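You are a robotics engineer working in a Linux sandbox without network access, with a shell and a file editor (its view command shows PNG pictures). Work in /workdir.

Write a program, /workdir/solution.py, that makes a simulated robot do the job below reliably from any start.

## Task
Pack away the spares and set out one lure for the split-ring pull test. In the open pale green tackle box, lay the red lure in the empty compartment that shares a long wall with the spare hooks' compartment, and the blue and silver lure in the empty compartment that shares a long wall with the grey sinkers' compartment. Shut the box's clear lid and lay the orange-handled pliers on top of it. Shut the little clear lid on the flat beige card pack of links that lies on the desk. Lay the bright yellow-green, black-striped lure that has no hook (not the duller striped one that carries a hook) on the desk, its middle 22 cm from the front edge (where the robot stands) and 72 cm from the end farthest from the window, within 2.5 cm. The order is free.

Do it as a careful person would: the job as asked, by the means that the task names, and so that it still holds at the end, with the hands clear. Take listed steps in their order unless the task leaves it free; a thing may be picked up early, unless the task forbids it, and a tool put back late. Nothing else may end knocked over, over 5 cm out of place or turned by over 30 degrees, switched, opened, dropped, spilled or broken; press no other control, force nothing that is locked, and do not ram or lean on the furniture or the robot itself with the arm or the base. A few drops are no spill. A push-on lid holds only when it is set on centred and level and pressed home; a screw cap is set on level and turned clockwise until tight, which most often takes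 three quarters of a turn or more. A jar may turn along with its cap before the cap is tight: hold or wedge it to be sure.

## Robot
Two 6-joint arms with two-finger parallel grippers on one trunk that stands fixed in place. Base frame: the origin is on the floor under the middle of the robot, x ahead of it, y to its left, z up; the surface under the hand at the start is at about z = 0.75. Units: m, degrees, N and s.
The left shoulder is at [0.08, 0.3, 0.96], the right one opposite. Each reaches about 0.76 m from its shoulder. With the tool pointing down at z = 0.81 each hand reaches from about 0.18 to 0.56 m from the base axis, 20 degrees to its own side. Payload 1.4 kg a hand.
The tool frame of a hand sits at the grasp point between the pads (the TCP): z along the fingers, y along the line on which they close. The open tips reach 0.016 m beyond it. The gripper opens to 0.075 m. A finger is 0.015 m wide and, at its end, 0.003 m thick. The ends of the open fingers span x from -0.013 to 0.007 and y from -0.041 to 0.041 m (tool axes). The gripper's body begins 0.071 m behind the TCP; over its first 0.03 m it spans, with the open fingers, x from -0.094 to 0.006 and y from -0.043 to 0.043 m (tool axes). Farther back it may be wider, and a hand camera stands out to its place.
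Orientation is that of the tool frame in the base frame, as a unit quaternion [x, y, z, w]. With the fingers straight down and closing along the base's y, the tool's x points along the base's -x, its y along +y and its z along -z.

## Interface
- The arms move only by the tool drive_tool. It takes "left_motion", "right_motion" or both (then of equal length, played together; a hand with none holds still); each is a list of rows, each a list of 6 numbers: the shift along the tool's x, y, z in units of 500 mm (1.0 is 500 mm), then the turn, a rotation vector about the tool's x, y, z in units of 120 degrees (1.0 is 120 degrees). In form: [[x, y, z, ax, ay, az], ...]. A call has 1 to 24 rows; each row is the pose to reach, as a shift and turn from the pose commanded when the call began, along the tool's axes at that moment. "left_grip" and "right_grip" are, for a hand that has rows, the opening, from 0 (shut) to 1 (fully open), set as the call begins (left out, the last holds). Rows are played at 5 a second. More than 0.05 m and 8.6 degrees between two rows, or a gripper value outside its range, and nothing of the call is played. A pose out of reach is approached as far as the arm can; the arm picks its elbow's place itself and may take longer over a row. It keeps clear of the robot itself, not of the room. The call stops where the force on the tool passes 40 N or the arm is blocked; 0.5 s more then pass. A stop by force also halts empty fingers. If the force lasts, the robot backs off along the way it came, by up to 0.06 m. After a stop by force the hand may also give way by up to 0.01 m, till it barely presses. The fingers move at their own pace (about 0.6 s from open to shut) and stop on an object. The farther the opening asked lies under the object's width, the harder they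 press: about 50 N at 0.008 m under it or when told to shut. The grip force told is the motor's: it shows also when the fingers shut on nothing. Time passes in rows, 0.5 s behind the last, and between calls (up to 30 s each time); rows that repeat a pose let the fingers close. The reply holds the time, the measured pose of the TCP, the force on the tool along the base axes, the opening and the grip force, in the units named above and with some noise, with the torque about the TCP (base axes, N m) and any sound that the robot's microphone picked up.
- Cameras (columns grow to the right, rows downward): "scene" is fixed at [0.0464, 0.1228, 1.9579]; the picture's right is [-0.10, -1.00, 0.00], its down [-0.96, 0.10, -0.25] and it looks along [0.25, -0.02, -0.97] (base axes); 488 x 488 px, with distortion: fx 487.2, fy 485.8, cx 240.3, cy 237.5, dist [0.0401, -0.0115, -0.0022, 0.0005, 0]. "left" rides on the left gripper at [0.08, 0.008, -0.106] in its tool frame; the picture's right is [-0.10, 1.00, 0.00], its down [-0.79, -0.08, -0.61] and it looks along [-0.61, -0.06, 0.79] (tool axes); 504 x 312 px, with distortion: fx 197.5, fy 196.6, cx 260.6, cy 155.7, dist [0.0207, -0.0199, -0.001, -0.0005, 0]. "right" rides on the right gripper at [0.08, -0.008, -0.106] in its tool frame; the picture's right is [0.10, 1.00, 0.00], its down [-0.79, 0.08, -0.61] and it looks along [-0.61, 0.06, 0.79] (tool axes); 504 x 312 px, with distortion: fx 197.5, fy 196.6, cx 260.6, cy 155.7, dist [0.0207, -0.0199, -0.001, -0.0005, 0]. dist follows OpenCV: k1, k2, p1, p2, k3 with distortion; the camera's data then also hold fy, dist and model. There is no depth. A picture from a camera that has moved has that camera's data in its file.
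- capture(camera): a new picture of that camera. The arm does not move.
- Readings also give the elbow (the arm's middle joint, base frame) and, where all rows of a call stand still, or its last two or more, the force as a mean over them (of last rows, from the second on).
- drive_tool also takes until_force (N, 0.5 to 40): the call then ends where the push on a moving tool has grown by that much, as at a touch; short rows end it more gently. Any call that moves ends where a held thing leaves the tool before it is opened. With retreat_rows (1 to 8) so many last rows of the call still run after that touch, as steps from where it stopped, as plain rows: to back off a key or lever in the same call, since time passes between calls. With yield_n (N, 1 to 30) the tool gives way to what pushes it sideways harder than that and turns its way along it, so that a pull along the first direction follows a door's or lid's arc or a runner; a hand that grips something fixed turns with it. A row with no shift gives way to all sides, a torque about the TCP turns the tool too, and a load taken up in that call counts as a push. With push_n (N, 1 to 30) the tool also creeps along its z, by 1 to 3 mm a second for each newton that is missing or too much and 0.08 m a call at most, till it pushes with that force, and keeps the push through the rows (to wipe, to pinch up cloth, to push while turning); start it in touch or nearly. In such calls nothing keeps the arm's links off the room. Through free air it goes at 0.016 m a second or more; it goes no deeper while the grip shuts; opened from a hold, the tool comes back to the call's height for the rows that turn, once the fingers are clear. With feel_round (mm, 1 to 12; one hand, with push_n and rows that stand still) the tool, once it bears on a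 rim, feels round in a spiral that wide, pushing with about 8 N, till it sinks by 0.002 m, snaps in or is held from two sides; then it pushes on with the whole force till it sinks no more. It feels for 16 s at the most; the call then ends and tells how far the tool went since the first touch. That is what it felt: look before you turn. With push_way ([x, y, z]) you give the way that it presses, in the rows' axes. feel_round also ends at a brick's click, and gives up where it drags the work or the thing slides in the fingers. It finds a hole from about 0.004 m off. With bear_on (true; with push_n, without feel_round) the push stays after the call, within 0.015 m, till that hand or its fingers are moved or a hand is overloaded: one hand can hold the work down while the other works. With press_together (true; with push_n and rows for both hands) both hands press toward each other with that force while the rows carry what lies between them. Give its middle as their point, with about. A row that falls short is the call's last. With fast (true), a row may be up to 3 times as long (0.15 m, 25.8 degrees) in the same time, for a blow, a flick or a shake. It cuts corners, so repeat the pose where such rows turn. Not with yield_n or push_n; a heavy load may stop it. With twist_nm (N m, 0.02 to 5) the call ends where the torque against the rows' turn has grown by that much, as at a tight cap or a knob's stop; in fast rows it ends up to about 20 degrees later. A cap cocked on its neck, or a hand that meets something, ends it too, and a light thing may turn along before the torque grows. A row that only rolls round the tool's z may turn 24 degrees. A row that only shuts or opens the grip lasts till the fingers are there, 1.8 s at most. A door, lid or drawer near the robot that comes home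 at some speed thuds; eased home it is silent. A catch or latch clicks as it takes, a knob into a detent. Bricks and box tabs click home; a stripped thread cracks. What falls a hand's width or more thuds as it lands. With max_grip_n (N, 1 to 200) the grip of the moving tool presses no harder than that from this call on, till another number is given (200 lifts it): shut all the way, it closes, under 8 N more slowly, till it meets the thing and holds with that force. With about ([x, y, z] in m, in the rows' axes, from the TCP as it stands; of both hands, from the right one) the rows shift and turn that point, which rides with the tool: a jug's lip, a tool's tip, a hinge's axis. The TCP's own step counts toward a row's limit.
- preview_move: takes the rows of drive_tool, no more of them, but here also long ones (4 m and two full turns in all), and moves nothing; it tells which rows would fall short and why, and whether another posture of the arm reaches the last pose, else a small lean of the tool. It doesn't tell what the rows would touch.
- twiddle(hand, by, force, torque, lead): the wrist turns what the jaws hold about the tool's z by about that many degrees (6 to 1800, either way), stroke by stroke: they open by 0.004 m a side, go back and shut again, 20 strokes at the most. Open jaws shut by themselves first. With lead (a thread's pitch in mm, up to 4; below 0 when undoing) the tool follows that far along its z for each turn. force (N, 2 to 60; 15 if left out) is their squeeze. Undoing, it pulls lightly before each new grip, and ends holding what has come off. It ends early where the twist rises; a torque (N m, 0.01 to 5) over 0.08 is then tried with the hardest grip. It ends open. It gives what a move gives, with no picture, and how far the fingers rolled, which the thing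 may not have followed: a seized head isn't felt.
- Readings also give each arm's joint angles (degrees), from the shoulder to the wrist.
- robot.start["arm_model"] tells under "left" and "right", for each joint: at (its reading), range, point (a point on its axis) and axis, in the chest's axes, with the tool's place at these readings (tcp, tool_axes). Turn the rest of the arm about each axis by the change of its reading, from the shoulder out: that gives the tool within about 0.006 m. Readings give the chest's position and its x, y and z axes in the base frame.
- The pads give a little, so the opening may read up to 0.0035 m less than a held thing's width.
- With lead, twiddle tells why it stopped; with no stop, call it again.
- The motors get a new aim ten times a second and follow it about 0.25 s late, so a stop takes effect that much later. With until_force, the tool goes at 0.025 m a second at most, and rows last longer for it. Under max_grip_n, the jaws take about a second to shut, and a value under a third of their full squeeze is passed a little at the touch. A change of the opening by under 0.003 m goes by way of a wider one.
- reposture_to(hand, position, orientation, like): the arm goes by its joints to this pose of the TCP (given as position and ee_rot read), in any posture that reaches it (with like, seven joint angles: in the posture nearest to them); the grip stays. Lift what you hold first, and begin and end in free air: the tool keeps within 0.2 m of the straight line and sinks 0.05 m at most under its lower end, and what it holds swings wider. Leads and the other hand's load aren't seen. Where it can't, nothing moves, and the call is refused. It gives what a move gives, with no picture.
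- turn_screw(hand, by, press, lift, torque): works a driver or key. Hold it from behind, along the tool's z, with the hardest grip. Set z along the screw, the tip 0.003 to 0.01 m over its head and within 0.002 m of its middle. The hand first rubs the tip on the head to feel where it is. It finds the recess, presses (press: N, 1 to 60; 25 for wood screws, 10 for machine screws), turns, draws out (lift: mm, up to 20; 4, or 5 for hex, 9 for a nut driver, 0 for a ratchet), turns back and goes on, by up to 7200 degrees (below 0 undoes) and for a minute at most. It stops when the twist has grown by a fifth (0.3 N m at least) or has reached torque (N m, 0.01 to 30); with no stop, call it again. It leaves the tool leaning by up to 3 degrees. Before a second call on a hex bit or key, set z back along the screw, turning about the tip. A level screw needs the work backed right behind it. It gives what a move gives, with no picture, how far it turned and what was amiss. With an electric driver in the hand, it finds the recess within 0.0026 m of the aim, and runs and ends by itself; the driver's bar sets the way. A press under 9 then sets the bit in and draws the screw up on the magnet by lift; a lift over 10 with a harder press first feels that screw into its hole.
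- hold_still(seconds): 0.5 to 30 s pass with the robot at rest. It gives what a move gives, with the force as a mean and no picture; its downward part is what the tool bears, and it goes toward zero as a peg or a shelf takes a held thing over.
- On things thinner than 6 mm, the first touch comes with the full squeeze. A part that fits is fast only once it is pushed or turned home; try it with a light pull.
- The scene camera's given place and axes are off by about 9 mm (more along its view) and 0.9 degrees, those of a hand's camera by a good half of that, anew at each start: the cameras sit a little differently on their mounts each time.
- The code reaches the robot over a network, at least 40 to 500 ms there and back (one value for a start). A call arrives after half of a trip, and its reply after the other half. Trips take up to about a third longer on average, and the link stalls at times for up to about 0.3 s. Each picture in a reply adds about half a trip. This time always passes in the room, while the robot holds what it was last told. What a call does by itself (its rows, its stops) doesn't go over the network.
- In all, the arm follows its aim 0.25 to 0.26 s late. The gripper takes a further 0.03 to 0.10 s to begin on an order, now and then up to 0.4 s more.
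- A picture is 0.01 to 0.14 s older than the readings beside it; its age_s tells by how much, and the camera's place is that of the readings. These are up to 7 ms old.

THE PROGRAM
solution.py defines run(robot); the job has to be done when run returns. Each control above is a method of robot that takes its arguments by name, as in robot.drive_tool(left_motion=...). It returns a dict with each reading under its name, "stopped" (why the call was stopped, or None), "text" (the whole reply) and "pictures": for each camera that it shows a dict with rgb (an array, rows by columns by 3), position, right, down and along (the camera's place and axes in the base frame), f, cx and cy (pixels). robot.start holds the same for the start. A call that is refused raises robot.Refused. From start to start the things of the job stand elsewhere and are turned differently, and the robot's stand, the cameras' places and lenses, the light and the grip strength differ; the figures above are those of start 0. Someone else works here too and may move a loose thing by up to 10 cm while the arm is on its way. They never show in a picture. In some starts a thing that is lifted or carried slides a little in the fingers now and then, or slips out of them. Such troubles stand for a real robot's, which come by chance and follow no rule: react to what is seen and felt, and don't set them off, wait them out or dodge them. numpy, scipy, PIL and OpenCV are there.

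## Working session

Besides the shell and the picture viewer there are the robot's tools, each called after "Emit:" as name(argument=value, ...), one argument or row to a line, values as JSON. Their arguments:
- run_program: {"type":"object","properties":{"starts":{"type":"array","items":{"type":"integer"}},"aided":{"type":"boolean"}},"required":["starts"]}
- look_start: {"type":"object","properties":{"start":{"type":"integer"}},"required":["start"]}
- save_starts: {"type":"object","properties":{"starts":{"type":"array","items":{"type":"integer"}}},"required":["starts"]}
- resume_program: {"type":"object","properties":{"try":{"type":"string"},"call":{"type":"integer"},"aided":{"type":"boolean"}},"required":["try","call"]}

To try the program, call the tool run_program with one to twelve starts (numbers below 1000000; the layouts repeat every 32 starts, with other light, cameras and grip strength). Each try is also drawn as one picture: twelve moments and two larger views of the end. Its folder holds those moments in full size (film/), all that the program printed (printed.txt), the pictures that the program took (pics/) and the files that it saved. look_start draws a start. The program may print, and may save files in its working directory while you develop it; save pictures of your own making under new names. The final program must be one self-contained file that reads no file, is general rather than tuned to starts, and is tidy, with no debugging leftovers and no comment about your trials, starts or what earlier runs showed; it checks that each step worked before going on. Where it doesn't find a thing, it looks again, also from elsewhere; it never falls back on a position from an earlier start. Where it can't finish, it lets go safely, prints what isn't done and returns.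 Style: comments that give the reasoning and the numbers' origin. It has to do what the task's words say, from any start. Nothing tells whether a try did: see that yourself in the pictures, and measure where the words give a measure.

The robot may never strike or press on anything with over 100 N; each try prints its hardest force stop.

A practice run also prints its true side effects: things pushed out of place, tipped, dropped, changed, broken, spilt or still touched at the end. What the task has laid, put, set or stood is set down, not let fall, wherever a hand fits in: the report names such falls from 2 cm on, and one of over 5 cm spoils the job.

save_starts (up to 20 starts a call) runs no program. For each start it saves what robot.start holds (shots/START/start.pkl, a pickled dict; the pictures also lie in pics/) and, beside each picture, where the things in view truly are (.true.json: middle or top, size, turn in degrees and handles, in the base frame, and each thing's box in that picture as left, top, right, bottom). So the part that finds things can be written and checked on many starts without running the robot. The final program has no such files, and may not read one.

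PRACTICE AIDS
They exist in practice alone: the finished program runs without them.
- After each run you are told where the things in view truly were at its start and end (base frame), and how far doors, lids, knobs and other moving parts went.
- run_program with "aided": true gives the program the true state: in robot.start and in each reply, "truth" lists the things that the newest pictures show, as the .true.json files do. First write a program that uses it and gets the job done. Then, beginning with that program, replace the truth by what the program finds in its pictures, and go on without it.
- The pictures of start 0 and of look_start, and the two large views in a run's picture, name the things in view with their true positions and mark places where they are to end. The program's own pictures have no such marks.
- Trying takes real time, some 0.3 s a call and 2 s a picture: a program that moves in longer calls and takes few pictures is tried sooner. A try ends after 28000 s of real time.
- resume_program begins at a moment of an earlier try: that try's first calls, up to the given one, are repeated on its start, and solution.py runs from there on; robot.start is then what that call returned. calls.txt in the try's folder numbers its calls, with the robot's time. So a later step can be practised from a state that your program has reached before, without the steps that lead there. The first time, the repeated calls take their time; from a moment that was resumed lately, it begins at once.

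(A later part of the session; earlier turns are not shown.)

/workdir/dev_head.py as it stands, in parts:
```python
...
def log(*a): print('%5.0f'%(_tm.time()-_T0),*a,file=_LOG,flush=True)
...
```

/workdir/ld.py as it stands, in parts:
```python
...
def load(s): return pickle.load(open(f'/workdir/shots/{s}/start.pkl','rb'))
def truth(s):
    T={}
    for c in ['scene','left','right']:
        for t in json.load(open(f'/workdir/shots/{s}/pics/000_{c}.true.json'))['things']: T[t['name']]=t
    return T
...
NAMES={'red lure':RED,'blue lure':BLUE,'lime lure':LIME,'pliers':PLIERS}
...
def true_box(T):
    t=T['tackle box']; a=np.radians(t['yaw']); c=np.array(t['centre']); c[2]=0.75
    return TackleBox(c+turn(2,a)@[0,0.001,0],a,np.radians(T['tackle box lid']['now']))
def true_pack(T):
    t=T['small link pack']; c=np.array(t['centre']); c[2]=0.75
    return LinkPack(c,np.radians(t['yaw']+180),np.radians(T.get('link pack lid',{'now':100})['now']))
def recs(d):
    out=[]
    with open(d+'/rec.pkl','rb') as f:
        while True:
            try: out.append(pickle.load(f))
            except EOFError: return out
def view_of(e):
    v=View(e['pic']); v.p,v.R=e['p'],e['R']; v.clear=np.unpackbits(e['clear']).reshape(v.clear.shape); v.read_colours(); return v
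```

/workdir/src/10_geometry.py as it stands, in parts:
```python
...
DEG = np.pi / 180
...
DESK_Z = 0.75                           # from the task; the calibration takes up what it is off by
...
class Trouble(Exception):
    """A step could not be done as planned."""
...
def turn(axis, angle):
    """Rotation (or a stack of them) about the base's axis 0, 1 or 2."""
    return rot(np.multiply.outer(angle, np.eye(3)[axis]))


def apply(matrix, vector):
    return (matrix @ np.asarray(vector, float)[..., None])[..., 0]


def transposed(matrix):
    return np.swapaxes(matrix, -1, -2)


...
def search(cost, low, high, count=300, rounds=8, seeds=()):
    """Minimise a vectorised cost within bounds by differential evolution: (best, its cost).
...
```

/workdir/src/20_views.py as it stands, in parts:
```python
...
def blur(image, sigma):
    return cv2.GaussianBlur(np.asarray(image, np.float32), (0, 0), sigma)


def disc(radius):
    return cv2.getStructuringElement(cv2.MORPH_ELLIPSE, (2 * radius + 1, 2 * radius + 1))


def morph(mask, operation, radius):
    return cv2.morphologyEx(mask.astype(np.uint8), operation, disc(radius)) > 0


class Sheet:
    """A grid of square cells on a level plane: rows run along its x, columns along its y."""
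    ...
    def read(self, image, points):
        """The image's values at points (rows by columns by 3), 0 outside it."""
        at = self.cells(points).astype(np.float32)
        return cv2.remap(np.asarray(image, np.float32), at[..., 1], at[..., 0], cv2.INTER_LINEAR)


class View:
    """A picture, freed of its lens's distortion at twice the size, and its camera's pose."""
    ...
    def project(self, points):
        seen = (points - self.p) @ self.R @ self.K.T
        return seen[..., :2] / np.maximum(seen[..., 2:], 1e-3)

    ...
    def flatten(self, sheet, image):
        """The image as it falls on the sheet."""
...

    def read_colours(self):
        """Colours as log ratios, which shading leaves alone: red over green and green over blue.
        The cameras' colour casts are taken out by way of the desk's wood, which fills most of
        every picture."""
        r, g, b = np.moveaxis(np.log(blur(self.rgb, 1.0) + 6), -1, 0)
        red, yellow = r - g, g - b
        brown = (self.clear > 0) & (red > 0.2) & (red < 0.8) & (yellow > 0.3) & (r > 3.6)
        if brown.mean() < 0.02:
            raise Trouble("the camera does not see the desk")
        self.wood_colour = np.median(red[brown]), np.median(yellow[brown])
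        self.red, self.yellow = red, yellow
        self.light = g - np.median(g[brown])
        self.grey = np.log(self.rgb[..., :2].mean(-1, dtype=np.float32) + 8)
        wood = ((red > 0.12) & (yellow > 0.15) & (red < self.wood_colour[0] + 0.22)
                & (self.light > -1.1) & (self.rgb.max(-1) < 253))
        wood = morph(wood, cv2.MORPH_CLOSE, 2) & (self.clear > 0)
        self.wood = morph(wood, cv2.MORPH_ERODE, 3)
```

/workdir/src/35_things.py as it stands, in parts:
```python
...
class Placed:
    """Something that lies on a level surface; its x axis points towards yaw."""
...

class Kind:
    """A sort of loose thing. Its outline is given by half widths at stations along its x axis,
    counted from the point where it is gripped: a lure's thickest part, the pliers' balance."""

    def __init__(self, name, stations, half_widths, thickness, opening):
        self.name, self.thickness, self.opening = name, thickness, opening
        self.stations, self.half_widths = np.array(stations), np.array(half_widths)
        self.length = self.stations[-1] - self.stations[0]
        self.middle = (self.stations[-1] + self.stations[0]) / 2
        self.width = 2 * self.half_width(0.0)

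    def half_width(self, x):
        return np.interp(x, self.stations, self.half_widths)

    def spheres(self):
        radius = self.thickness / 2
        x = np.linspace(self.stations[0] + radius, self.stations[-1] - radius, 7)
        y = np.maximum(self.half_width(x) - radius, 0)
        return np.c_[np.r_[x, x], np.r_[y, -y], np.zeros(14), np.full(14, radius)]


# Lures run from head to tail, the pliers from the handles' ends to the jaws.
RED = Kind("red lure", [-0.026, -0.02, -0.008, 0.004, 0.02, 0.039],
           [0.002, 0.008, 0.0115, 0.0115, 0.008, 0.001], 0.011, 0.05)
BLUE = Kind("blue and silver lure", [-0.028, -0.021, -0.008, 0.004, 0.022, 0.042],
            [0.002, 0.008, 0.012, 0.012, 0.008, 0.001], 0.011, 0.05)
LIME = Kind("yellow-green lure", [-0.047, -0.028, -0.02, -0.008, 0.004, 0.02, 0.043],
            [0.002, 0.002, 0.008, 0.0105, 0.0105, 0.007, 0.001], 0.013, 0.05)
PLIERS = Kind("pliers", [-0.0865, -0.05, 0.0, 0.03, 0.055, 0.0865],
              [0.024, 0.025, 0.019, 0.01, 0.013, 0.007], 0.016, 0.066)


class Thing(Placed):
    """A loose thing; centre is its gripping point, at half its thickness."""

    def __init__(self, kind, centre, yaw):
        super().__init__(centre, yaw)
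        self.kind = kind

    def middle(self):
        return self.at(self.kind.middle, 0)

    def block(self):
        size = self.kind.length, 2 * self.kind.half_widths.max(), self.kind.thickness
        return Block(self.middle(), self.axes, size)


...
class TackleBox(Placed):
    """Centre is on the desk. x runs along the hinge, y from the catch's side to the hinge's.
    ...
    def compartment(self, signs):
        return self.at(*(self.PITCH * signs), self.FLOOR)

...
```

View /workdir/v/a.png

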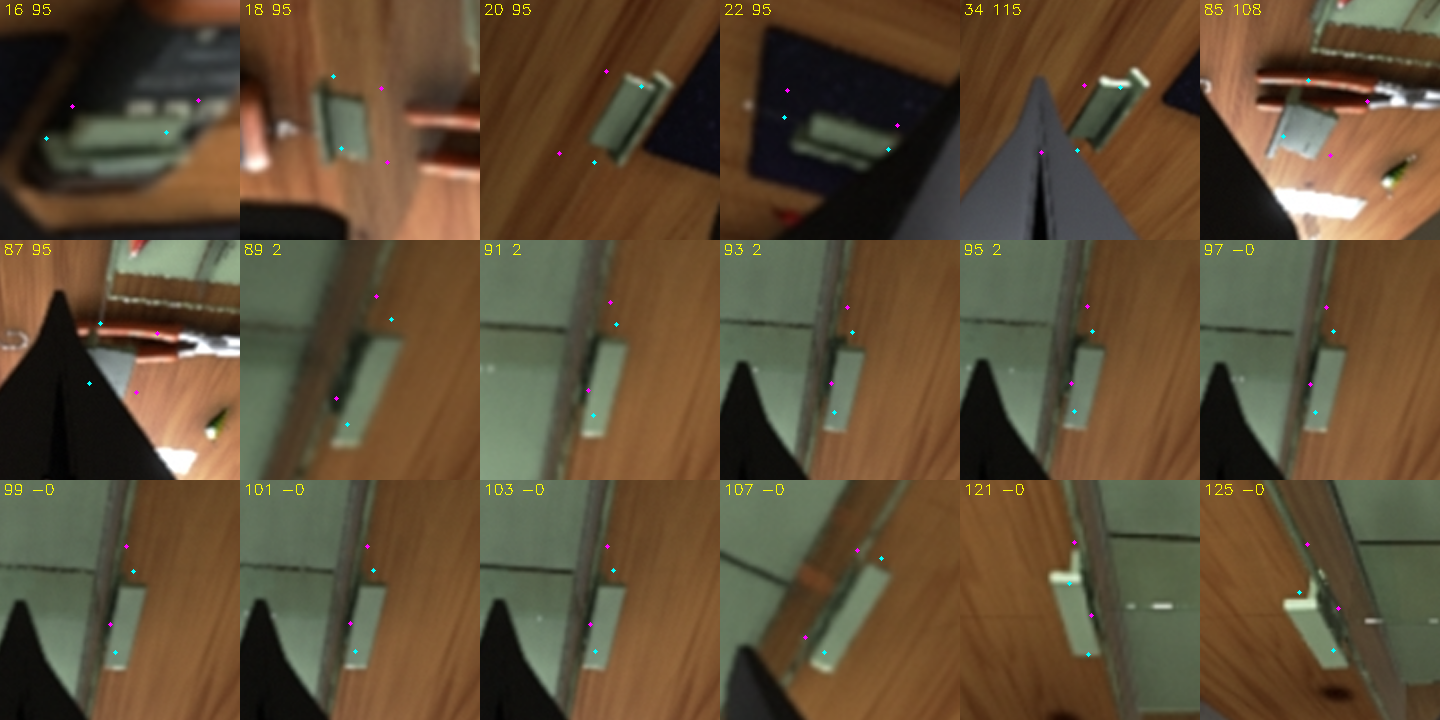

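```bash
cd /workdir && python - <<'E'
import re
p='src/20_views.py'; s=open(p).read()
i=s.index('    def read_colours(self):')
s=s[:i]+'''    def read_colours(self):
        """Colours as log ratios, which shading leaves alone: red over green and green over blue.
        The camera's colour cast is taken out by way of the desk's wood, which fills most of
        every picture; light is 0 for the wood too."""
        r, g, b = np.moveaxis(np.log(blur(self.rgb, 1.0) + 6), -1, 0)
        red, yellow = r - g, g - b
        brown = (self.clear > 0) & (red > 0.2) & (red < 0.8) & (yellow > 0.3) & (r > 3.6)
        if brown.mean() < 0.02:
            raise Trouble("the camera does not see the desk")
        self.red = red - np.median(red[brown]) + WOOD_RED
        self.yellow = yellow - np.median(yellow[brown]) + WOOD_YELLOW
        self.light = np.maximum(np.maximum(r, g), b) - np.median(r[brown])
        self.grey = np.log(self.rgb[..., :2].mean(-1, dtype=np.float32) + 8)
        wood = ((self.red > 0.14) & (self.yellow > 0.15) & (self.red < WOOD_RED + 0.22)
                & (self.light > -1.1) & (self.rgb.max(-1) < 253))
        wood = morph(wood, cv2.MORPH_CLOSE, 2) & (self.clear > 0)
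        self.wood = morph(wood, cv2.MORPH_ERODE, 3)
        self.paints = {}

    def paint(self, colour):
        """How much each pixel has of a colour (one of the functions below), from 0 to 1."""
        if colour not in self.paints:
            self.paints[colour] = np.float32(colour(self) * self.clear)
        return self.paints[colour]

    def sample(self, image, points):
        """The image's values where a table of points (rows by columns by 3) is seen."""
        at = self.project(points).astype(np.float32)
        return cv2.remap(image, at, None, cv2.INTER_LINEAR)


# The colours, as (red, yellow) in View's log ratios, measured in the cameras' pictures. Sheen
# draws each of them towards (0, 0).
WOOD_RED, WOOD_YELLOW = 0.44, 0.57


def ramp(value, zero, one):
    return np.clip((value - zero) / (one - zero), 0, 1)


def anything(view):
    return 1.0


def lit(view):
    """Not as dark as the robot's hands, the mouse pad or the floor."""
    return ramp(view.light, -1.3, -0.9)


def crimson(view):  # the red lure: (0.6 to 1.8, 0.3)
    return (ramp(view.red - 1.7 * view.yellow, 0.0, 0.25) * ramp(view.red, 0.3, 0.5)
            * ramp(view.yellow, -0.15, 0.0) * view.paint(lit))


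def orange(view):  # the pliers' handles: (0.75, 0.68)
    return (ramp(view.red - 0.75 * view.yellow, 0.08, 0.18) * ramp(view.yellow - 0.4 * view.red, 0.0, 0.1)
            * view.paint(lit))


def purple(view):  # the stripe on the pack: (0.7, -0.45)
    return ramp(view.red - view.yellow, 0.1, 0.3) * ramp(view.yellow - 0.3 * view.red, 0.15, 0.0)


def blue_or_silver(view):  # from (0, 0) to (-0.5, -0.7)
    return ramp(view.yellow + 0.5 * view.red, 0.15, -0.05) * view.paint(lit)


def blue(view):
    return ramp(view.yellow, -0.03, -0.2) * ramp(view.red, 0.15, 0.0) * view.paint(lit)


def lime(view):  # (-0.5 to 0.3, 1.2); the duller striped lure stays under a yellow of 1
    return ramp(view.yellow - 1.6 * view.red, 0.45, 0.9) * ramp(view.yellow, 0.45, 0.8) * view.paint(lit)


def pale(view):  # steel and the pack's card: (0 to 0.05, 0 to 0.25)
    return ramp(view.red, 0.24, 0.12) * view.paint(lit)


def green(view):  # the box's floor and catch: (-0.12, 0.22)
    return (ramp(0.4 * view.yellow - view.red, 0.0, 0.12) * ramp(view.yellow, 0.0, 0.08)
            * ramp(view.yellow, 0.7, 0.5) * view.paint(lit))


def wooden(view):
    """On the line from the wood's colour in sheen to that in shade."""
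    along = np.clip((0.6 * view.red + 0.8 * view.yellow), 0.35, 1.1)
    return ramp(np.hypot(view.red - 0.6 * along, view.yellow - 0.8 * along), 0.2, 0.09)


def foreign(view):
    """Neither the desk nor the box's floor. The red lure's belly has the wood's hue, but is far
    brighter than the wood round it."""
    wood = cv2.resize(np.float32([view.wood * view.grey, view.wood]).transpose(1, 2, 0), None,
                      fx=1 / 8, fy=1 / 8, interpolation=cv2.INTER_AREA)
    wood = cv2.resize(blur(wood, 4), view.wood.shape[::-1])
    bright = ramp(view.grey - wood[..., 0] / (wood[..., 1] + 1e-6), 0.25, 0.45)
    return np.maximum(1 - view.paint(wooden), bright) * (1 - view.paint(green))
'''
open(p,'w').write(s)

p='src/35_things.py'; s=open(p).read()
i=s.index('class Kind:'); j=s.index('class Thing(Placed):')
s=s[:i]+'''class Kind:
    """A sort of loose thing. Its outline is given in millimetres, by half widths at stations along
    its x axis, counted from the point where it is gripped: about where it balances."""

    def __init__(self, name, colour, stations, half_widths, thickness, opening, squeeze):
        self.name, self.colour, self.squeeze = name, colour, squeeze
        self.stations, self.half_widths = np.array(stations) / 1000, np.array(half_widths) / 1000
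        self.thickness, self.opening = thickness / 1000, opening / 1000
        self.length = self.stations[-1] - self.stations[0]
        self.middle = (self.stations[-1] + self.stations[0]) / 2
        self.width = 2 * self.half_width(0.0)

    def half_width(self, x):
        return np.interp(x, self.stations, self.half_widths)

    def outline(self):
        side = np.c_[self.stations, self.half_widths]
        return np.vstack([side, side[::-1] * [1, -1]])

    def spheres(self):
        radius = self.thickness / 2
        x = np.linspace(self.stations[0] + radius, self.stations[-1] - radius, 7)
        y = np.maximum(self.half_width(x) - radius, 0)
        return np.c_[np.r_[x, x], np.r_[y, -y], np.zeros(14), np.full(14, radius)]


# As measured in close pictures. Lures run from head to tail, the pliers from the handles' ends to
# the jaws. The jaws open some 12 mm wider a side than the thing, and squeeze with so many newtons.
RED = Kind("red lure", crimson, [-26, -22, -16, -9, -2, 6, 16, 26, 35.5],
           [2, 6, 9.5, 11.3, 11.8, 11, 8.3, 4.8, 1.5], 11, 52, 25)
BLUE = Kind("blue and silver lure", blue, [-28, -24, -17, -9, -2, 7, 18, 29, 39],
            [2, 6.3, 10, 11.9, 12.4, 11.6, 8.7, 5, 1.5], 11, 52, 25)
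LIME = Kind("yellow-green lure", lime, [-25, -21, -15, -8, -2, 8, 20, 32, 42],
            [2, 5.5, 8, 9.4, 9.7, 8.6, 5.8, 3, 1], 13, 46, 25)
PLIERS = Kind("pliers", orange, [-92, -55, -20, 0, 11, 30, 65, 84],
              [25.6, 28.6, 27, 25, 23, 13, 13, 7], 16, 75, 50)


'''+s[j:]
open(p,'w').write(s)
E
cat > src/40_finding.py <<'E'
# ---------------------------------------------------------------------------------------------
# Finding the things in a picture
# ---------------------------------------------------------------------------------------------

def band(outline, low, high, step):
    """Grid points from low to high inside an outline's edge (below 0: outside it)."""
    outline = np.float32(outline)
    spans = [np.arange(a + min(low, 0), b - min(low, 0) + step, step) for a, b in zip(outline.min(0), outline.max(0))]
    grid = np.stack(np.meshgrid(*[s - s.mean() + m for s, m in zip(spans, (outline.min(0) + outline.max(0)) / 2)]), -1)
    points = [(x, y, 0.0) for x, y in grid.reshape(-1, 2)
              if low <= cv2.pointPolygonTest(1000 * outline, (1000 * x, 1000 * y), True) / 1000 < high]
    return np.array(points)


def rectangle(x, y):
    return np.array([(x[0], y[0]), (x[1], y[0]), (x[1], y[1]), (x[0], y[1])])


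class Pattern:
    """How a thing looks: groups (colour, weight, points in its frame). The weights are above 0 where
    it has the colour and below 0 where it has not, so that a perfect match scores about 1."""

    def __init__(self, *groups):
        self.groups = groups

    def score(self, view, centres, axes):
        """The scores of a stack of poses. Points out of sight have no say, up to 40 % of them."""
        total = 0
        for colour, weight, points in self.groups:
            points = centres[:, None] + points @ transposed(axes)
            seen = view.sample(view.paint(anything), points).mean(1)
            total = total + weight * view.sample(view.paint(colour), points).mean(1) / np.maximum(seen, 0.6)
        return total

    def fit(self, view, near, reach, swing):
        """The best pose on near's level, within reach and swing of it: (score, Placed)."""
        def cost(changes):
            poses = near.centre + changes * [1, 1, 0], turn(2, near.yaw + changes[:, 2])
            # The small second term decides where the picture leaves the pose open.
            return 0.005 * np.sum((changes / limit) ** 2, 1) - self.score(view, *poses)

        limit = np.array([reach, reach, swing])
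        best, least = search(cost, -limit, limit, 80, 7, [np.zeros(3)])
        return -least, Placed(near.centre + best * [1, 1, 0], near.yaw + best[2])

    def find(self, view, spots, reach):
        """The best pose near any of the spots, turned any way: (score, Placed or None)."""
        found = [(0.0, None)]
        for spot in spots:
            rough = max((self.fit(view, Placed(spot, yaw), reach, 50 * DEG) for yaw in np.arange(4) * 90 * DEG),
                        key=lambda fit: fit[0])
            found.append(self.fit(view, rough[1], reach / 4, 8 * DEG))
        return max(found, key=lambda fit: fit[0])


def lure_pattern(kind):
    inside = band(kind.outline(), 0.0, 1.0, 0.002)
    return Pattern((foreign, 0.8, inside), (foreign, -0.8, band(kind.outline(), -0.006, 0.0, 0.002)),
                   (kind.colour, 0.5, inside))


def pliers_pattern():
    # A handle is 14 mm thick and bows in towards the head.
    x, middle = np.array([-0.091, -0.055, -0.02, 0.01]), np.array([0.0195, 0.0215, 0.0195, 0.0155])
    handle = np.r_[np.c_[x, middle + 0.0065], np.c_[x, middle - 0.0065][::-1]]
    handles, beside = (np.vstack([band(handle * [1, side], *span, 0.0035) for side in (-1, 1)])
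                       for span in ((0.0, 1.0), (-0.007, 0.0)))
    head = rectangle((0.028, 0.082), (-0.011, 0.011))
    return Pattern((orange, 0.65, handles), (orange, -0.65, beside),
                   (pale, 0.35, band(head, 0.0, 1.0, 0.003)), (pale, -0.35, band(head, -0.009, -0.002, 0.003)))


def box_pattern():
    # The clear walls hardly show; the opaque floor, 195 by 135 mm, does.
    floor = rectangle((-0.0975, 0.0975), (-0.0675, 0.0675))
    lift = [0, 0, TackleBox.FLOOR]
    return Pattern((green, 0.3, band(floor, 0.0, 1.0, 0.015) + lift),
                   (green, 0.7, band(floor, 0.0, 0.008, 0.004) + lift),
                   (green, -0.7, band(floor, -0.008, 0.0, 0.004) + lift))


def pack_pattern():
    card, stripe = rectangle((-0.032, 0.026), (-0.059, 0.059)), rectangle((0.026, 0.032), (-0.059, 0.059))
    whole = rectangle((-0.032, 0.032), (-0.059, 0.059))
    lift = [0, 0, 0.001]
    return Pattern((pale, 0.7, band(card, 0.0, 0.006, 0.003) + lift), (purple, 0.4, band(stripe, 0.0, 1.0, 0.003) + lift),
                   (pale, -0.7, band(whole, -0.006, 0.0, 0.003) + lift))


PATTERNS = {RED: lure_pattern(RED), BLUE: lure_pattern(BLUE), LIME: lure_pattern(LIME), PLIERS: pliers_pattern()}
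BOX_PATTERN, PACK_PATTERN = box_pattern(), pack_pattern()
GOOD_MATCH = 0.55  # the things score 0.7 to 1.1 and their look-alikes on the desk under 0.5


def spots(view, colour, level, size, least):
    """The places within the arms' reach that are richest in a colour, over a patch of this size."""
    sheet = Sheet((0.46, 0.0, level), (0.52, 1.2), 0.002)
    share = blur(view.flatten(sheet, view.paint(colour)), size / 2 / sheet.cell)
    found = []
    while len(found) < 3 and share.max() > least:
        row, column = np.unravel_index(share.argmax(), share.shape)
        found.append(sheet.points([row, column]))
        cv2.circle(share, (int(column), int(row)), int(4 * size / sheet.cell), 0, -1)
    return found


def find_thing(view, kind, surface=DESK_Z):
    level = surface + kind.thickness / 2
    size = 0.03 if kind is PLIERS else 0.008
    score, pose = PATTERNS[kind].find(view, spots(view, kind.colour, level, size, 0.08), 0.33 * kind.length)
    return score, pose and Thing(kind, pose.centre, pose.yaw)


def find_pack(view):
    return PACK_PATTERN.find(view, spots(view, pale, DESK_Z, 0.04, 0.4), 0.04)


def find_box(view):
    return BOX_PATTERN.find(view, spots(view, green, DESK_Z, 0.08, 0.4), 0.035)


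def lid_scores(view, box, angles):
    """For each of the lid's angles, how much greener the catch's place is than the places beside it."""
    def greenness(asides):
        aside, radius, above = np.array([(a, *section) for a in asides for section in (
            (0.144, -0.012), (0.144, -0.008), (0.144, -0.004), (0.144, 0.0), (0.147, 0.0))]).T
        return view.sample(view.paint(green), box.lid.point(angles[:, None], radius, aside, above)).mean(1)

    return greenness([-0.01, -0.005, 0, 0.005, 0.01]) - np.maximum(greenness([-0.028, -0.022]), greenness([0.022, 0.028]))


def marks(view, box, signs):
    """How much a compartment's floor is darkened (in square millimetres) by thick things and by thin
    ones, or None if it is not in full view."""
    sheet = Sheet(box.compartment(signs), TackleBox.COMPARTMENT - 0.008, 0.001, box.yaw)
    if view.flatten(sheet, view.paint(anything)).mean() < 0.97:
        return None
    grey = view.flatten(sheet, view.grey)
    dark = [cv2.morphologyEx(grey, cv2.MORPH_BLACKHAT, disc(radius)) for radius in (3, 10)]
    return ramp(dark[1] - dark[0], 0.2, 0.4).sum(), ramp(dark[0], 0.1, 0.3).sum()


def find_edge(view, start, along, inward, length, reach):
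    """A straight edge of the desk, as bright wood beside something darker: (contrast, a point on it,
    its way into the desk). It is sought within reach of the line that leaves start along along."""
    steps = np.linspace(0, length, 60)[:, None]
    grey = np.float32(view.grey)

    def line(shift, slant):
        axes = turn(2, slant)
        return start + shift[:, None] * inward, apply(axes, along), apply(axes, inward)

    def cost(choices):
        point, way, into = (part[:, None] for part in line(*choices.T))
        total = 0
        for depth in (0.002, 0.005, 0.012):
            inner, outer = (point + steps * way + side * depth * into for side in (1, -1))
            step = ramp(view.sample(grey, inner) - view.sample(grey, outer), 0.0, 0.7)
            total = total + (step * view.sample(view.paint(wooden), inner) * view.sample(view.paint(anything), outer)).mean(1)
        return -total / 3

    seeds = np.c_[np.arange(-reach, reach, 0.003), np.arange(-reach, reach, 0.003) * 0]
    best, least = search(cost, [-reach, -4 * DEG], [reach, 4 * DEG], 150, 10, [seeds])
    point, _, into = line(*best[:, None])
    return -least, point[0], into[0]


E
cat > t9.py <<'E'
exec(open('ld.py').read())
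def dyaw(a,b,per=360): return (a/DEG-b+per/2)%per-per/2
for s in range(int(sys.argv[1]),32,2):
    st=load(s); T=truth(s); v=View(st['pictures']['scene']); v.read_colours(); t0=time.time(); out='%2d'%s
    sc,pk=find_pack(v); P=true_pack(T); 
    sb,bx=find_box(v); B=true_box(T)
    sl,lm=find_thing(v,LIME); off=lm.middle()-T['lime lure']['centre']
    def f(n,sc,c,yaw,tc,ty,per=360): return ' |%s %.2f %3.0f %3.0f %4.0f'%(n,sc,*(1000*(c-tc-off)[:2]),dyaw(yaw,ty,per))
    out+=' lime %.2f %3.0f'%(sl,dyaw(lm.yaw,T['lime lure']['yaw']))
    out+=f('pack',sc,pk.centre,pk.yaw,P.centre,P.yaw/DEG) if pk else ' |nopack'
    out+=f('box',sb,bx.centre,bx.yaw,B.centre,B.yaw/DEG,180) if bx else ' |nobox'
    for n in ('red lure','blue lure','pliers'):
        sc,th=find_thing(v,NAMES[n]); 
        out+=f(n[:4],sc,th.middle(),th.yaw,np.array(T[n]['centre']),T[n]['yaw']) if th and n in T else ' |no'+n
    yaw=bx.yaw+(np.pi if abs(dyaw(bx.yaw,B.yaw/DEG))>90 else 0); A=np.arange(0,116)*DEG
    for k in (0,np.pi):
        L=lid_scores(v,TackleBox(bx.centre,yaw+k,0),A); out+=' |lid %.2f %d'%(L.max(),L.argmax())
    c,p,n=find_edge(v,np.array([0.3,-0.4,0.75]),np.eye(3)[1],np.eye(3)[0],0.8,0.13); F=T['desk front']['top']
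    out+=' |front %.2f %3.0f'%(c,1000*(p[0]-(0.1+0.4)*n[1]-off[0]-F[0]+0.135))
    c,p2,n2=find_edge(v,np.array([p[0]+0.01,-0.58,0.75]),np.eye(3)[0],np.eye(3)[1],0.22,0.16)
    out+=' |end %.2f %3.0f'%(c,1000*(p2[1]-off[1]-F[1]+0.62))
    print(out,'%.1fs'%(time.time()-t0),flush=True)
E
export OMP_NUM_THREADS=1; python t9.py 0 > v/o0.txt & python t9.py 1 > v/o1.txt; wait; cat v/o0.txt v/o1.txt
```

```text
 0 lime 0.85  -3 |pack 0.37 -43 -378   89 |box 0.80   1  12   -0 |red  0.99  -1   8    0 |blue 0.84   0  11    1 |plie 0.73  -0   3    1 |lid 0.85 94 |lid 0.02 97 |front 0.85  -1 |end 0.25 193 8.5s
 2 lime 0.88  -5 |pack 0.34 -49 -374   79 |box 0.79  -4  11   -0 |red  0.96  -4  10   -1 |blue 0.64   1   8    0 |plie 0.76   5   8   -0 |lid 0.06 107 |lid 0.00 110 |front 0.76  -2 |end 0.70  10 9.7s
 4 lime 0.93  -4 |pack 0.33 -63 -357   76 |box 0.63  38  39  -88 |red  0.99   1  10    1 |blue 0.68   4  15    0 |plie 0.80   7  13    2 |lid 0.02 49 |lid 0.00 74 |front 0.80   1 |end 0.93  15 11.0s
 6 lime 0.94  -4 |pack 0.35  50 -377  -89 |box 0.57  25  42   90 |red  1.00  -1   7    0 |blue 0.72  -3   4   -4 |plie 0.69   5  16    2 |lid 0.01 65 |lid 0.08 111 |front 0.84  -2 |end 0.94   5 10.4s
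 8 lime 0.91  -6 |pack 0.34  57 -414  -79 |box 0.63   3  15    0 |red  0.94  -3  13   -1 |blue 0.37  52  78 -154 |plie 0.75  -9  15   -1 |lid 0.69 92 |lid 0.14 91 |front 0.81  -3 |end 0.86  10 7.5s
10 lime 0.79   5 |pack 0.26  23 -492 -130 |box 0.74  -2   7    1 |red  0.93  -2   6    1 |blue 0.74   1  14  173 |plie 0.78 -13   5    0 |lid 0.81 95 |lid 0.07 30 |front 0.68  -2 |end 0.86  11 9.5s
12 lime 1.01  -3 |pack 0.36  40 -572   -2 |box 0.86  -2  14    0 |red  0.90  -3  13   -2 |blue 0.66  -2  16   -5 |plie 0.78 -11  11   -0 |lid 0.70 94 |lid 0.03 0 |front 0.80   1 |end 0.90  21 10.6s
14 lime 0.92  -3 |pack 0.35   8 -367  152 |box 0.84  -1  15    1 |red  0.99  -2  12   -3 |blue 0.75   4  18   -0 |plie 0.81   4  11    0 |lid 0.01 73 |lid 0.07 0 |front 0.75   1 |end 0.78  22 9.1s
16 lime 0.88  -4 |pack 0.36 102 197  -91 |box 0.70  -4   9    1 |red  0.96  -2  14   -1 |blue 0.64  -3   7   -0 |plie 0.79   5   7    0 |lid 0.91 95 |lid 0.11 46 |front 0.91  -2 |end 0.12  79 8.9s
18 lime 0.95  -4 |pack 0.32 -40 -450   94 |box 0.61  10  18   -0 |red  0.91  -2  15    0 |blue 0.80  -0  15   -1 |plie 0.76  -9  17   -0 |lid 0.84 90 |lid 0.01 41 |front 0.86  -1 |end 0.91  15 10.4s
20 lime 0.87  -4 |pack 0.26  -9 -469 -110 |box 0.79  -6  12   -0 |red  0.86  -4   9   -1 |blue 0.76  -8  15  171 |plie 0.75 -10  13   -1 |lid 0.01 99 |lid 0.00 20 |front 0.62  -2 |end 0.72  14 9.4s
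22 lime 0.87  -6 |pack 0.36   1 -328  -68 |box 0.79  -5  11   -0 |red  0.94  -2  12   -1 |blue 0.84  -3  11    1 |plie 0.78   6   9   -0 |lid 0.78 96 |lid 0.05 2 |front 0.86  -1 |end 0.13  16 10.4s
24 lime 0.91  -4 |pack 0.37  77 119  -90 |box 0.65  -4  11    0 |red  1.01  -3  10   -2 |blue 0.76   1   2    0 |plie 0.73  -3   3   -0 |lid 0.72 97 |lid 0.06 91 |front 0.88  -1 |end 0.00 -39 8.4s
26 lime 0.94  -4 |pack 0.38  64 149  -91 |box 0.76  -3  14   -0 |red  0.99  -2  14   -0 |blue 0.61  -5  10   -6 |plie 0.75  -1  18    0 |lid 0.88 97 |lid 0.03 28 |front 0.91  -1 |end 0.37  10 9.8s
28 lime 0.83  -6 |pack 0.32 -46 -471   94 |box 0.65  -6   6    0 |red  0.93  -3  11   -0 |blue 0.41 117 -109  178 |plie 0.65  -1   0    0 |lid 0.84 97 |lid 0.02 82 |front 0.73  -3 |end 0.41   3 9.2s
30 lime 0.92  -5 |pack 0.36  42 -379  -89 |box 0.66   0  12    0 |red  0.96  -1  12    1 |blue 0.72   0   6   -0 |plie 0.73   2  16    1 |lid 0.86 96 |lid 0.03 52 |front 0.94  -1 |end 0.06 146 9.6s
 1 lime 0.98  -3 |pack 0.33 -16 -369   55 |box 0.65  -1   1   -0 |red  1.02  -4  10   -0 |blue 0.71  -4   7   -1 |plie 0.79   7   7    1 |lid 0.77 98 |lid 0.00 36 |front 0.86  -3 |end 0.34   4 8.9s
 3 lime 0.92  -4 |pack 0.38  58 148  -90 |box 0.66  -2  13   -0 |red  0.97  -2   9   -2 |blue 0.60  -1   7    2 |plie 0.82  -8  14   -0 |lid 0.83 98 |lid 0.10 40 |front 0.92  -2 |end 0.17 146 10.1s
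 5 lime 0.82  -8 |pack 0.36 215 142  -94 |box 0.75  -0  13    1 |red  0.99   1  12    1 |blue 0.78   4  14   -1 |plie 0.75   8  13    0 |lid 0.85 96 |lid 0.09 49 |front 0.90   1 |end 0.10 133 11.6s
 7 lime 0.79  -7 |pack 0.36 -68 -361   69 |box 0.70   1   6    0 |red  0.97  -4  10   -2 |blue 0.59   4  10   -6 |plie 0.77  -8  14   -0 |lid 0.07 0 |lid 0.00 107 |front 0.60  -1 |end 0.82  11 10.6s
 9 lime 0.96  -4 |pack 0.27  46 -370  -90 |box 0.61  -5  14    0 |red  0.93  -3  12    0 |blue 0.52  -0   5    7 |plie 0.74 -10  13   -1 |lid 0.62 96 |lid 0.03 13 |front 0.86  -1 |end 0.88  12 8.3s
11 lime 0.83  -6 |pack 0.35 140 150  -90 |box 0.77  -4  14   -1 |red  0.99  -1  15   -3 |blue 0.75  -3  21   -1 |plie 0.71  -0  19    0 |lid 0.81 95 |lid 0.06 78 |front 0.90  -0 |end 0.10 132 9.7s
13 lime 0.87  -4 |pack 0.34  19 -373  -81 |box 0.60   6  14   -0 |red  1.00  -4   9   -2 |blue 0.41 302 459  135 |plie 0.67  -6   1   -2 |lid 0.69 93 |lid 0.21 91 |front 0.81  -2 |end 0.94   9 10.9s
15 lime 0.87  -5 |pack 0.38  26 -668  -94 |box 0.66  -1  10   -1 |red  1.02  -4  10   -4 |blue 0.44 204   5  -32 |plie 0.75   7  10    1 |lid 0.91 93 |lid 0.09 53 |front 0.91  -2 |end 0.84   4 9.9s
17 lime 0.96  -6 |pack 0.36 146 -545  176 |box 0.55   4  18    1 |red  0.96  -1  12   -2 |blue 0.79   0  14   -1 |plie 0.69   5   9    1 |lid 0.74 93 |lid 0.04 47 |front 0.78  -1 |end 0.90  12 9.3s
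19 lime 0.85  -6 |pack 0.32 -329 -100   91 |box 0.66  -3  11   -1 |red  1.00  -3  12   -1 |blue 0.60  -2   8    1 |plie 0.81   6   8   -1 |lid 0.00 102 |lid 0.02 2 |front 0.76  -2 |end 0.73   6 9.7s
21 lime 0.88  -3 |pack 0.36  51 -544  178 |box 0.65   7   9    2 |red  0.96   2  11    4 |blue 0.83  16  10    2 |plie 0.73  -1  23    3 |lid 0.82 97 |lid 0.05 73 |front 0.83  -1 |end 0.82   7 10.7s
23 lime 0.81  -4 |pack 0.36 -51 -437  177 |box 0.70  -1  10   -2 |red  0.97  -1  11    1 |blue 0.68   1  10   10 |plie 0.54  -8  18   -0 |lid 0.53 96 |lid 0.01 81 |front 0.86  -1 |end 0.79  16 8.9s
25 lime 0.87  -6 |pack 0.37 -44 -376   90 |box 0.83  -2  13    1 |red  0.99  -1  10    0 |blue 0.81   0  16   -2 |plie 0.79 -10  15   -1 |lid 0.84 95 |lid 0.01 58 |front 0.88  -0 |end 0.21 147 9.2s
27 lime 0.89  -4 |pack 0.25 -278 -567   90 |box 0.66  -2  10    0 |red  0.98  -5  10   -2 |blue 0.68  -4  24 -179 |plie 0.80 -11   9   -1 |lid 0.03 39 |lid 0.11 4 |front 0.71  -3 |end 0.41  11 9.4s
29 lime 0.89  -7 |pack 0.36 -49 -339   13 |box 0.71  -3  12   -0 |red  0.98  -3  11    0 |blue 0.66   1  11   -1 |plie 0.74 -10  14   -0 |lid 0.21 0 |lid 0.00 15 |front 0.86  -2 |end 0.28 153 10.3s
31 lime 0.89  -6 |pack 0.38  73 130  -91 |box 0.66  -6  14    1 |red  0.92  -2  11    1 |blue 0.79  -7   7   -0 |plie 0.74  -9  13   -1 |lid 0.40 93 |lid 0.02 73 |front 0.90  -3 |end 0.06  88 9.2s
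```

```bash
cd /workdir && python - <<'E'
p='src/40_finding.py'; s=open(p).read()
i=s.index('    def score(self, view'); j=s.index('def lure_pattern')
s=s[:i]+'''    def score(self, view, centres, axes, thinning):
        """The scores of a stack of poses. Points out of sight have no say, up to 40 % of them."""
        cameras = np.float32(view.K @ view.R.T @ np.dstack([axes, centres - view.p]))
        total = 0
        for colour, weight, points in self.groups:
            u, v, depth = np.moveaxis(cameras @ points[:, ::thinning], 1, 0)
            depth = np.maximum(depth, 1e-3)
            has, seen = (cv2.remap(view.paint(c), u / depth, v / depth, cv2.INTER_LINEAR).mean(1)
                         for c in (colour, anything))
            total = total + weight * has / np.maximum(seen, 0.6)
        return total

    def fit(self, view, near, reach, swing, thinning=1):
        """The best pose on near's level, within reach and swing of it: (score, Placed)."""
        def cost(changes):
            poses = near.centre + changes * [1, 1, 0], turn(2, near.yaw + changes[:, 2])
            # The small first term decides where the picture leaves the pose open.
            return 0.005 * np.sum((changes / limit) ** 2, 1) - self.score(view, *poses, thinning)

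        limit = np.array([reach, reach, swing])
        best, least = search(cost, -limit, limit, 80, 7, [np.zeros(3)])
        return -least, Placed(near.centre + best * [1, 1, 0], near.yaw + best[2])

    def find(self, view, spots, reach):
        """The best pose near any of the spots, turned any way: (score, Placed or None)."""
        def best(fits, count):
            return sorted(fits, key=lambda fit: -fit[0])[:count]

        rough = [self.fit(view, Placed(spot, yaw), reach, 50 * DEG, 3)
                 for spot in spots for yaw in np.arange(4) * 90 * DEG]
        fine = [self.fit(view, pose, reach / 4, 10 * DEG) for _, pose in best(rough, 3)]
        return best(fine + [(0.0, None)], 1)[0]


'''+s[j:]
s=s.replace("        self.groups = groups\n","""        self.groups = [(colour, weight, np.float32(np.c_[points, np.ones(len(points))].T))
                       for colour, weight, points in groups]
""")
s=s.replace("spots(view, pale, DESK_Z, 0.04, 0.4), 0.04)","spots(view, purple, DESK_Z, 0.04, 0.02), 0.05)")
open(p,'w').write(s)
p='src/20_views.py'; s=open(p).read()
s=s.replace("""    return ramp(view.red - view.yellow, 0.1, 0.3) * ramp(view.yellow - 0.3 * view.red, 0.15, 0.0)""","""    return (ramp(view.red - view.yellow, 0.05, 0.25) * ramp(view.red, 0.15, 0.25)
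            * ramp(view.yellow, 0.3, 0.15) * view.paint(lit))""")
open(p,'w').write(s)
E
cat > t10.py <<'E'
exec(open('ld.py').read())
R={e['call']:e for e in recs('runs/008_start0')}
rows=[]
sv=View(load(13)['pictures']['scene']); sv.read_colours()
for v in (view_of(R[5]),sv,view_of(R[22]),view_of(R[11]),view_of(R[107])):
    sh=Sheet((0.45,-0.03,0.755),(0.42,0.8),0.0017,np.pi)
    P=lambda c: v.flatten(sh,v.paint(c))
    a=v.flatten(sh,v.rgb)
    b=np.dstack([P(crimson),P(lime),P(blue)])+P(orange)[...,None]*[1,.6,0]+P(purple)[...,None]*[.7,0,1]
    c=np.dstack([P(foreign),P(green),P(pale)])
    rows.append(np.hstack([a,np.uint8(255*np.clip(b,0,1)),np.uint8(255*c)]))
cv2.imwrite('v/a.png',np.vstack(rows)[...,::-1])
E
python t10.py
```

```text
(no output)
```

View /workdir/v/a.png

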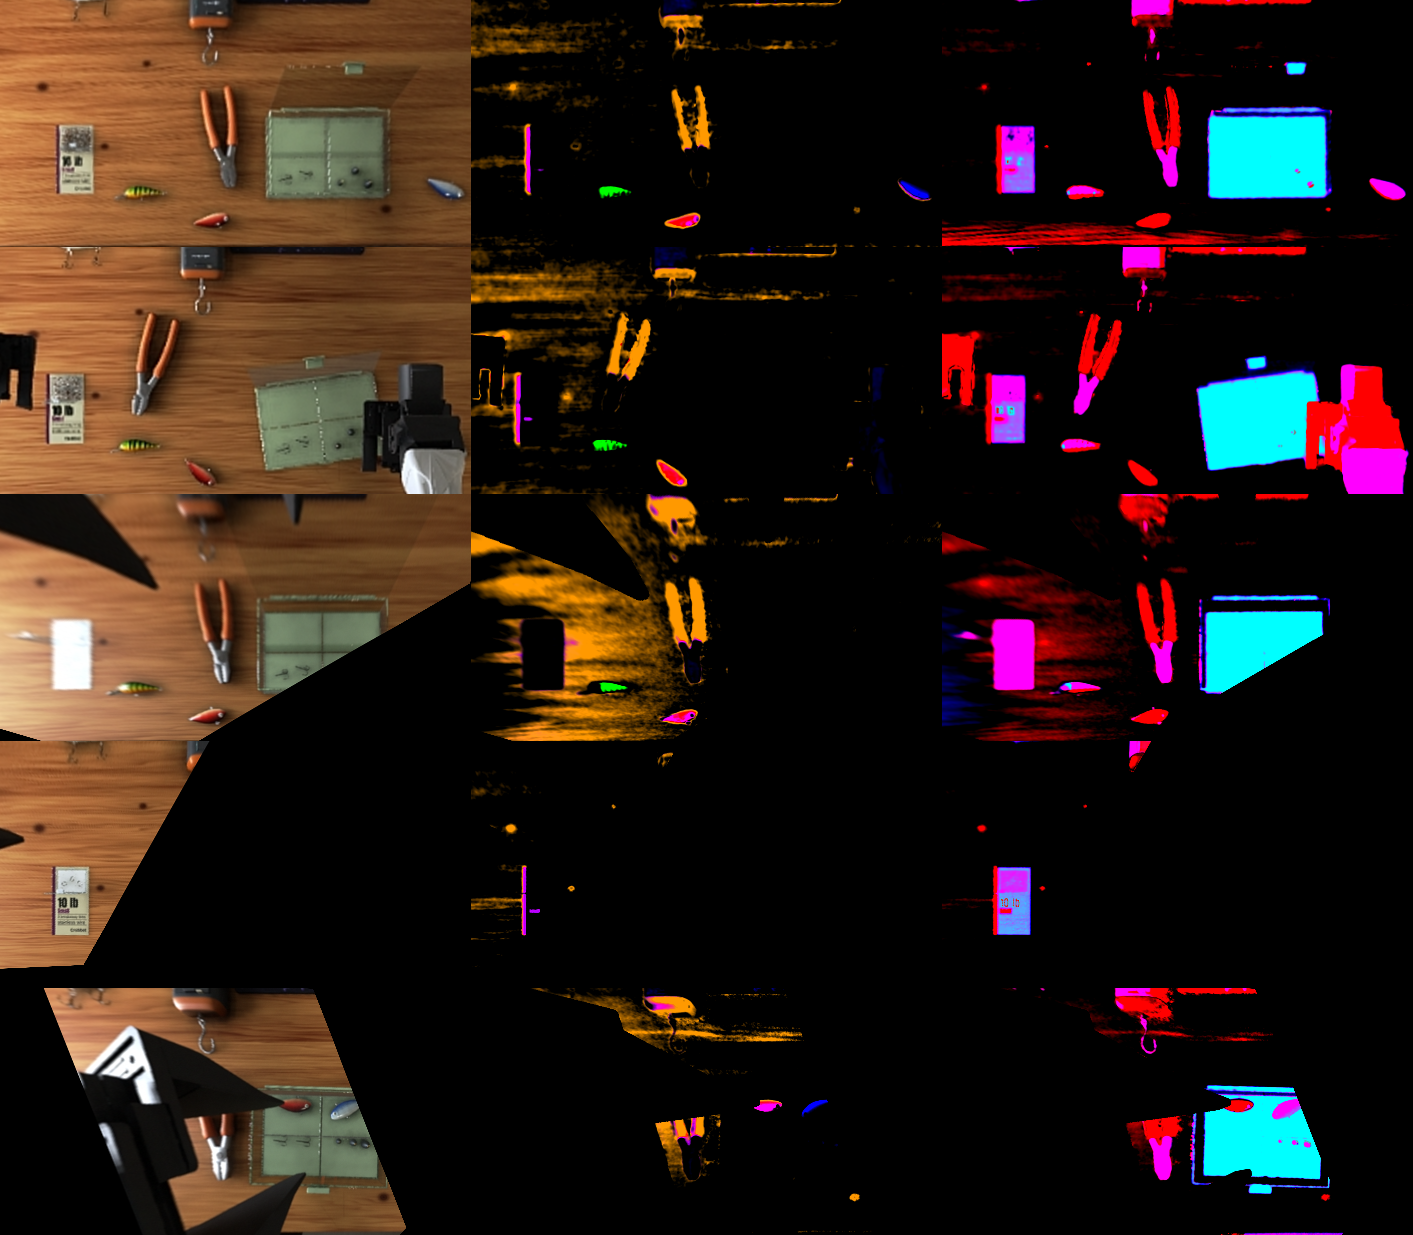

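```bash
cd /workdir && python - <<'E'
p='src/20_views.py'; s=open(p).read()
s=s.replace('''        self.wood = morph(wood, cv2.MORPH_ERODE, 3)
        self.paints = {}
''','''        self.wood = morph(wood, cv2.MORPH_ERODE, 3)
        # The window's bluish light adds a cast that changes across the picture.
        cast = self.on_wood_around(0.8 * self.red - 0.6 * self.yellow)
        self.red, self.yellow = self.red - 0.8 * cast, self.yellow + 0.6 * cast
        self.paints = {}

    def on_wood_around(self, image):
        """The image's mean over the well-lit wood within some 50 pixels of each pixel."""
        weight = np.float32(self.wood & (self.light > -0.5))
        small = cv2.resize(np.dstack([weight * image, weight]), None, fx=1 / 8, fy=1 / 8, interpolation=cv2.INTER_AREA)
        small = blur(small, 4) + 0.02 * blur(small, 20) + 1e-4 * small.mean((0, 1))
        return cv2.resize(small[..., 0] / (small[..., 1] + 1e-12), image.shape[::-1])
''')
i=s.index('    wood = cv2.resize(np.float32([view.wood'); j=s.index('    return np.maximum(1 - view.paint(wooden)')
s=s[:i]+'    bright = ramp(view.grey - view.on_wood_around(view.grey), 0.25, 0.45)\n'+s[j:]
s=s.replace('''def wooden(view):''','''def steel(view):
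    return view.paint(pale) * (1 - view.paint(green))


def wooden(view):''')
i=s.index('def blue_or_silver'); j=s.index('def blue(view)')
s=s[:i]+s[j:]
s=s.replace("def blue(view):\n","def blue(view):  # the blue lure's back: (-0.3, -0.45)\n")
open(p,'w').write(s)
p='src/40_finding.py'; s=open(p).read()
s=s.replace("(pale, 0.35, band(head, 0.0, 1.0, 0.003)), (pale, -0.35,","(steel, 0.35, band(head, 0.0, 1.0, 0.003)), (steel, -0.35,")
open(p,'w').write(s)
p='src/35_things.py'; s=open(p).read()
s=s.replace("def __init__(self, name, colour, stations, half_widths, thickness, opening, squeeze):","def __init__(self, name, colour, stations, half_widths, middle, thickness, opening, squeeze):")
s=s.replace("        self.thickness, self.opening = thickness / 1000, opening / 1000\n","        self.middle, self.thickness, self.opening = middle / 1000, thickness / 1000, opening / 1000\n")
s=s.replace("        self.middle = (self.stations[-1] + self.stations[0]) / 2\n","")
s=s.replace("1.5], 11, 52, 25)\nBLUE","1.5], 6, 11, 52, 25)\nBLUE").replace("1.5], 11, 52, 25)\nLIME","1.5], 7, 11, 52, 25)\nLIME").replace("1], 13, 46, 25)","1], 1, 13, 46, 25)").replace("7], 16, 75, 50)","7], -3, 16, 75, 50)")
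open(p,'w').write(s)
E
python t10.py; export OMP_NUM_THREADS=1; python t9.py 0 > v/o0.txt & python t9.py 1 > v/o1.txt; wait; cat v/o0.txt v/o1.txt | cut -c1-175 | head -20; tail -1 v/o0.txt | rev | cut -c1-6 | rev
```

```text
 0 lime 0.85  -3 |pack 0.81  -4  -1    0 |box 0.84  -1   4    1 |red  1.00  -2   2    0 |blue 0.83   1   5    1 |plie 0.71  -2  -5    1 |lid 0.84 95 |lid 0.05 98 |front 0.85  
 2 lime 0.86  -6 |pack 0.76  -4   2    0 |box 0.80  -4   3   -0 |red  0.97  -3   3   -1 |blue 0.64  -1   1    1 |plie 0.78   4  -3   -0 |lid 0.02 111 |lid 0.00 111 |front 0.76
 4 lime 0.92  -4 |pack 0.91  -4   3    1 |box 0.63  37  32  -88 |red  1.00   0   3    1 |blue 0.69   5   7    0 |plie 0.78   6   4    1 |lid 0.05 49 |lid 0.02 115 |front 0.80 
 6 lime 0.93  -4 |pack 0.83  -2   5    0 |box 0.58  24  35   90 |red  1.00  -2   1    1 |blue 0.72  -5  -5   -4 |plie 0.66   5   8    3 |lid 0.03 65 |lid 0.03 111 |front 0.84 
 8 lime 0.88  -5 |pack 0.58  -3   1   -1 |box 0.63   2   7    0 |red  0.94  -4   3   -1 |blue 0.36 -27 926  124 |plie 0.77  -9   9   -1 |lid 0.74 92 |lid 0.13 91 |front 0.81  
10 lime 0.78   7 |pack 0.61  -4  -7    0 |box 0.75  -0  -2    1 |red  0.93  -1  -4   -0 |blue 0.73   1   7  172 |plie 0.77 -10  -1    0 |lid 0.76 95 |lid 0.05 30 |front 0.68  
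12 lime 0.98  -4 |pack 0.77  -4   0    0 |box 0.88  -2   9   -0 |red  0.88  -2   7   -2 |blue 0.67  -4   9   -6 |plie 0.74 -12   7   -0 |lid 0.79 94 |lid 0.02 0 |front 0.80   
14 lime 0.90  -3 |pack 0.65  -5   2    0 |box 0.86  -1   8    1 |red  0.98  -0   4   -3 |blue 0.75   3  10   -0 |plie 0.78   4   1    0 |lid 0.04 74 |lid 0.05 0 |front 0.75   
16 lime 0.88  -4 |pack 0.75  -2   2   -0 |box 0.75  -4   2    0 |red  0.96  -2   5   -2 |blue 0.63  -4   1   -1 |plie 0.80   4  -3    0 |lid 0.88 95 |lid 0.09 46 |front 0.91  
18 lime 0.92  -3 |pack 0.82  -4   0    1 |box 0.62   9  12   -1 |red  0.89  -2   6    0 |blue 0.80   0   7   -0 |plie 0.75  -9  11   -0 |lid 0.94 90 |lid 0.00 0 |front 0.87  -
20 lime 0.84  -6 |pack 0.40  36   1   -0 |box 0.79  -7   5   -0 |red  0.86  -4   4   -1 |blue 0.76 -10   8  171 |plie 0.69  -9   8   -1 |lid 0.02 99 |lid 0.00 76 |front 0.62  
22 lime 0.87  -6 |pack 0.93  -3   3   -0 |box 0.82  -3   5   -0 |red  0.96  -3   4   -0 |blue 0.84  -5   5    1 |plie 0.79   5  -1    0 |lid 0.74 95 |lid 0.02 0 |front 0.86  -
24 lime 0.90  -4 |pack 0.55  -4   4   -0 |box 0.65  -4   3    1 |red  1.01  -3   2   -3 |blue 0.75  -1  -5    0 |plie 0.72  -6  -5   -1 |lid 0.76 97 |lid 0.03 91 |front 0.88  
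26 lime 0.93  -5 |pack 0.54  -4   2    0 |box 0.81  -3   5    0 |red  0.99  -2   5   -1 |blue 0.61  -8   1   -6 |plie 0.70   0  10    0 |lid 0.88 96 |lid 0.01 32 |front 0.91  
28 lime 0.82 171 |pack 0.13 -151 -224   91 |box 0.66  -5   9    0 |red  0.93  -3  12   -1 |blue 0.42 118 -108  178 |plie 0.59  -3   3   -0 |lid 0.84 97 |lid 0.02 79 |front 0.7
30 lime 0.91  -5 |pack 0.88  -2   4    0 |box 0.70   1   4    0 |red  0.98  -2   3    1 |blue 0.72  -1  -1   -1 |plie 0.69   4   7    1 |lid 0.83 95 |lid 0.01 55 |front 0.94  
 1 lime 0.97  -3 |pack 0.65  -2   4   -1 |box 0.65  -9  -1   -0 |red  1.02  -4   4   -1 |blue 0.70  -6  -1   -1 |plie 0.81   6  -2    0 |lid 0.82 98 |lid 0.03 0 |front 0.86  -
 3 lime 0.91  -4 |pack 0.54  -4   2   -0 |box 0.71  -2   5   -0 |red  0.98  -3   2    1 |blue 0.59  -3  -2    2 |plie 0.81  -7   9   -0 |lid 0.78 98 |lid 0.12 41 |front 0.92  
 5 lime 0.82  -7 |pack 0.88  -4   2    1 |box 0.78  -2   4    1 |red  0.99  -1   3    2 |blue 0.78   2   4   -1 |plie 0.78   7   3    0 |lid 0.85 96 |lid 0.07 49 |front 0.90  
 7 lime 0.78  -7 |pack 0.87  -1   0   -0 |box 0.72  -0  -1   -0 |red  0.97  -4   2   -2 |blue 0.59   7   2   -3 |plie 0.73  -8   7    0 |lid 0.06 94 |lid 0.00 107 |front 0.60 bash: rev: command not found
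bash: rev: command not found
```

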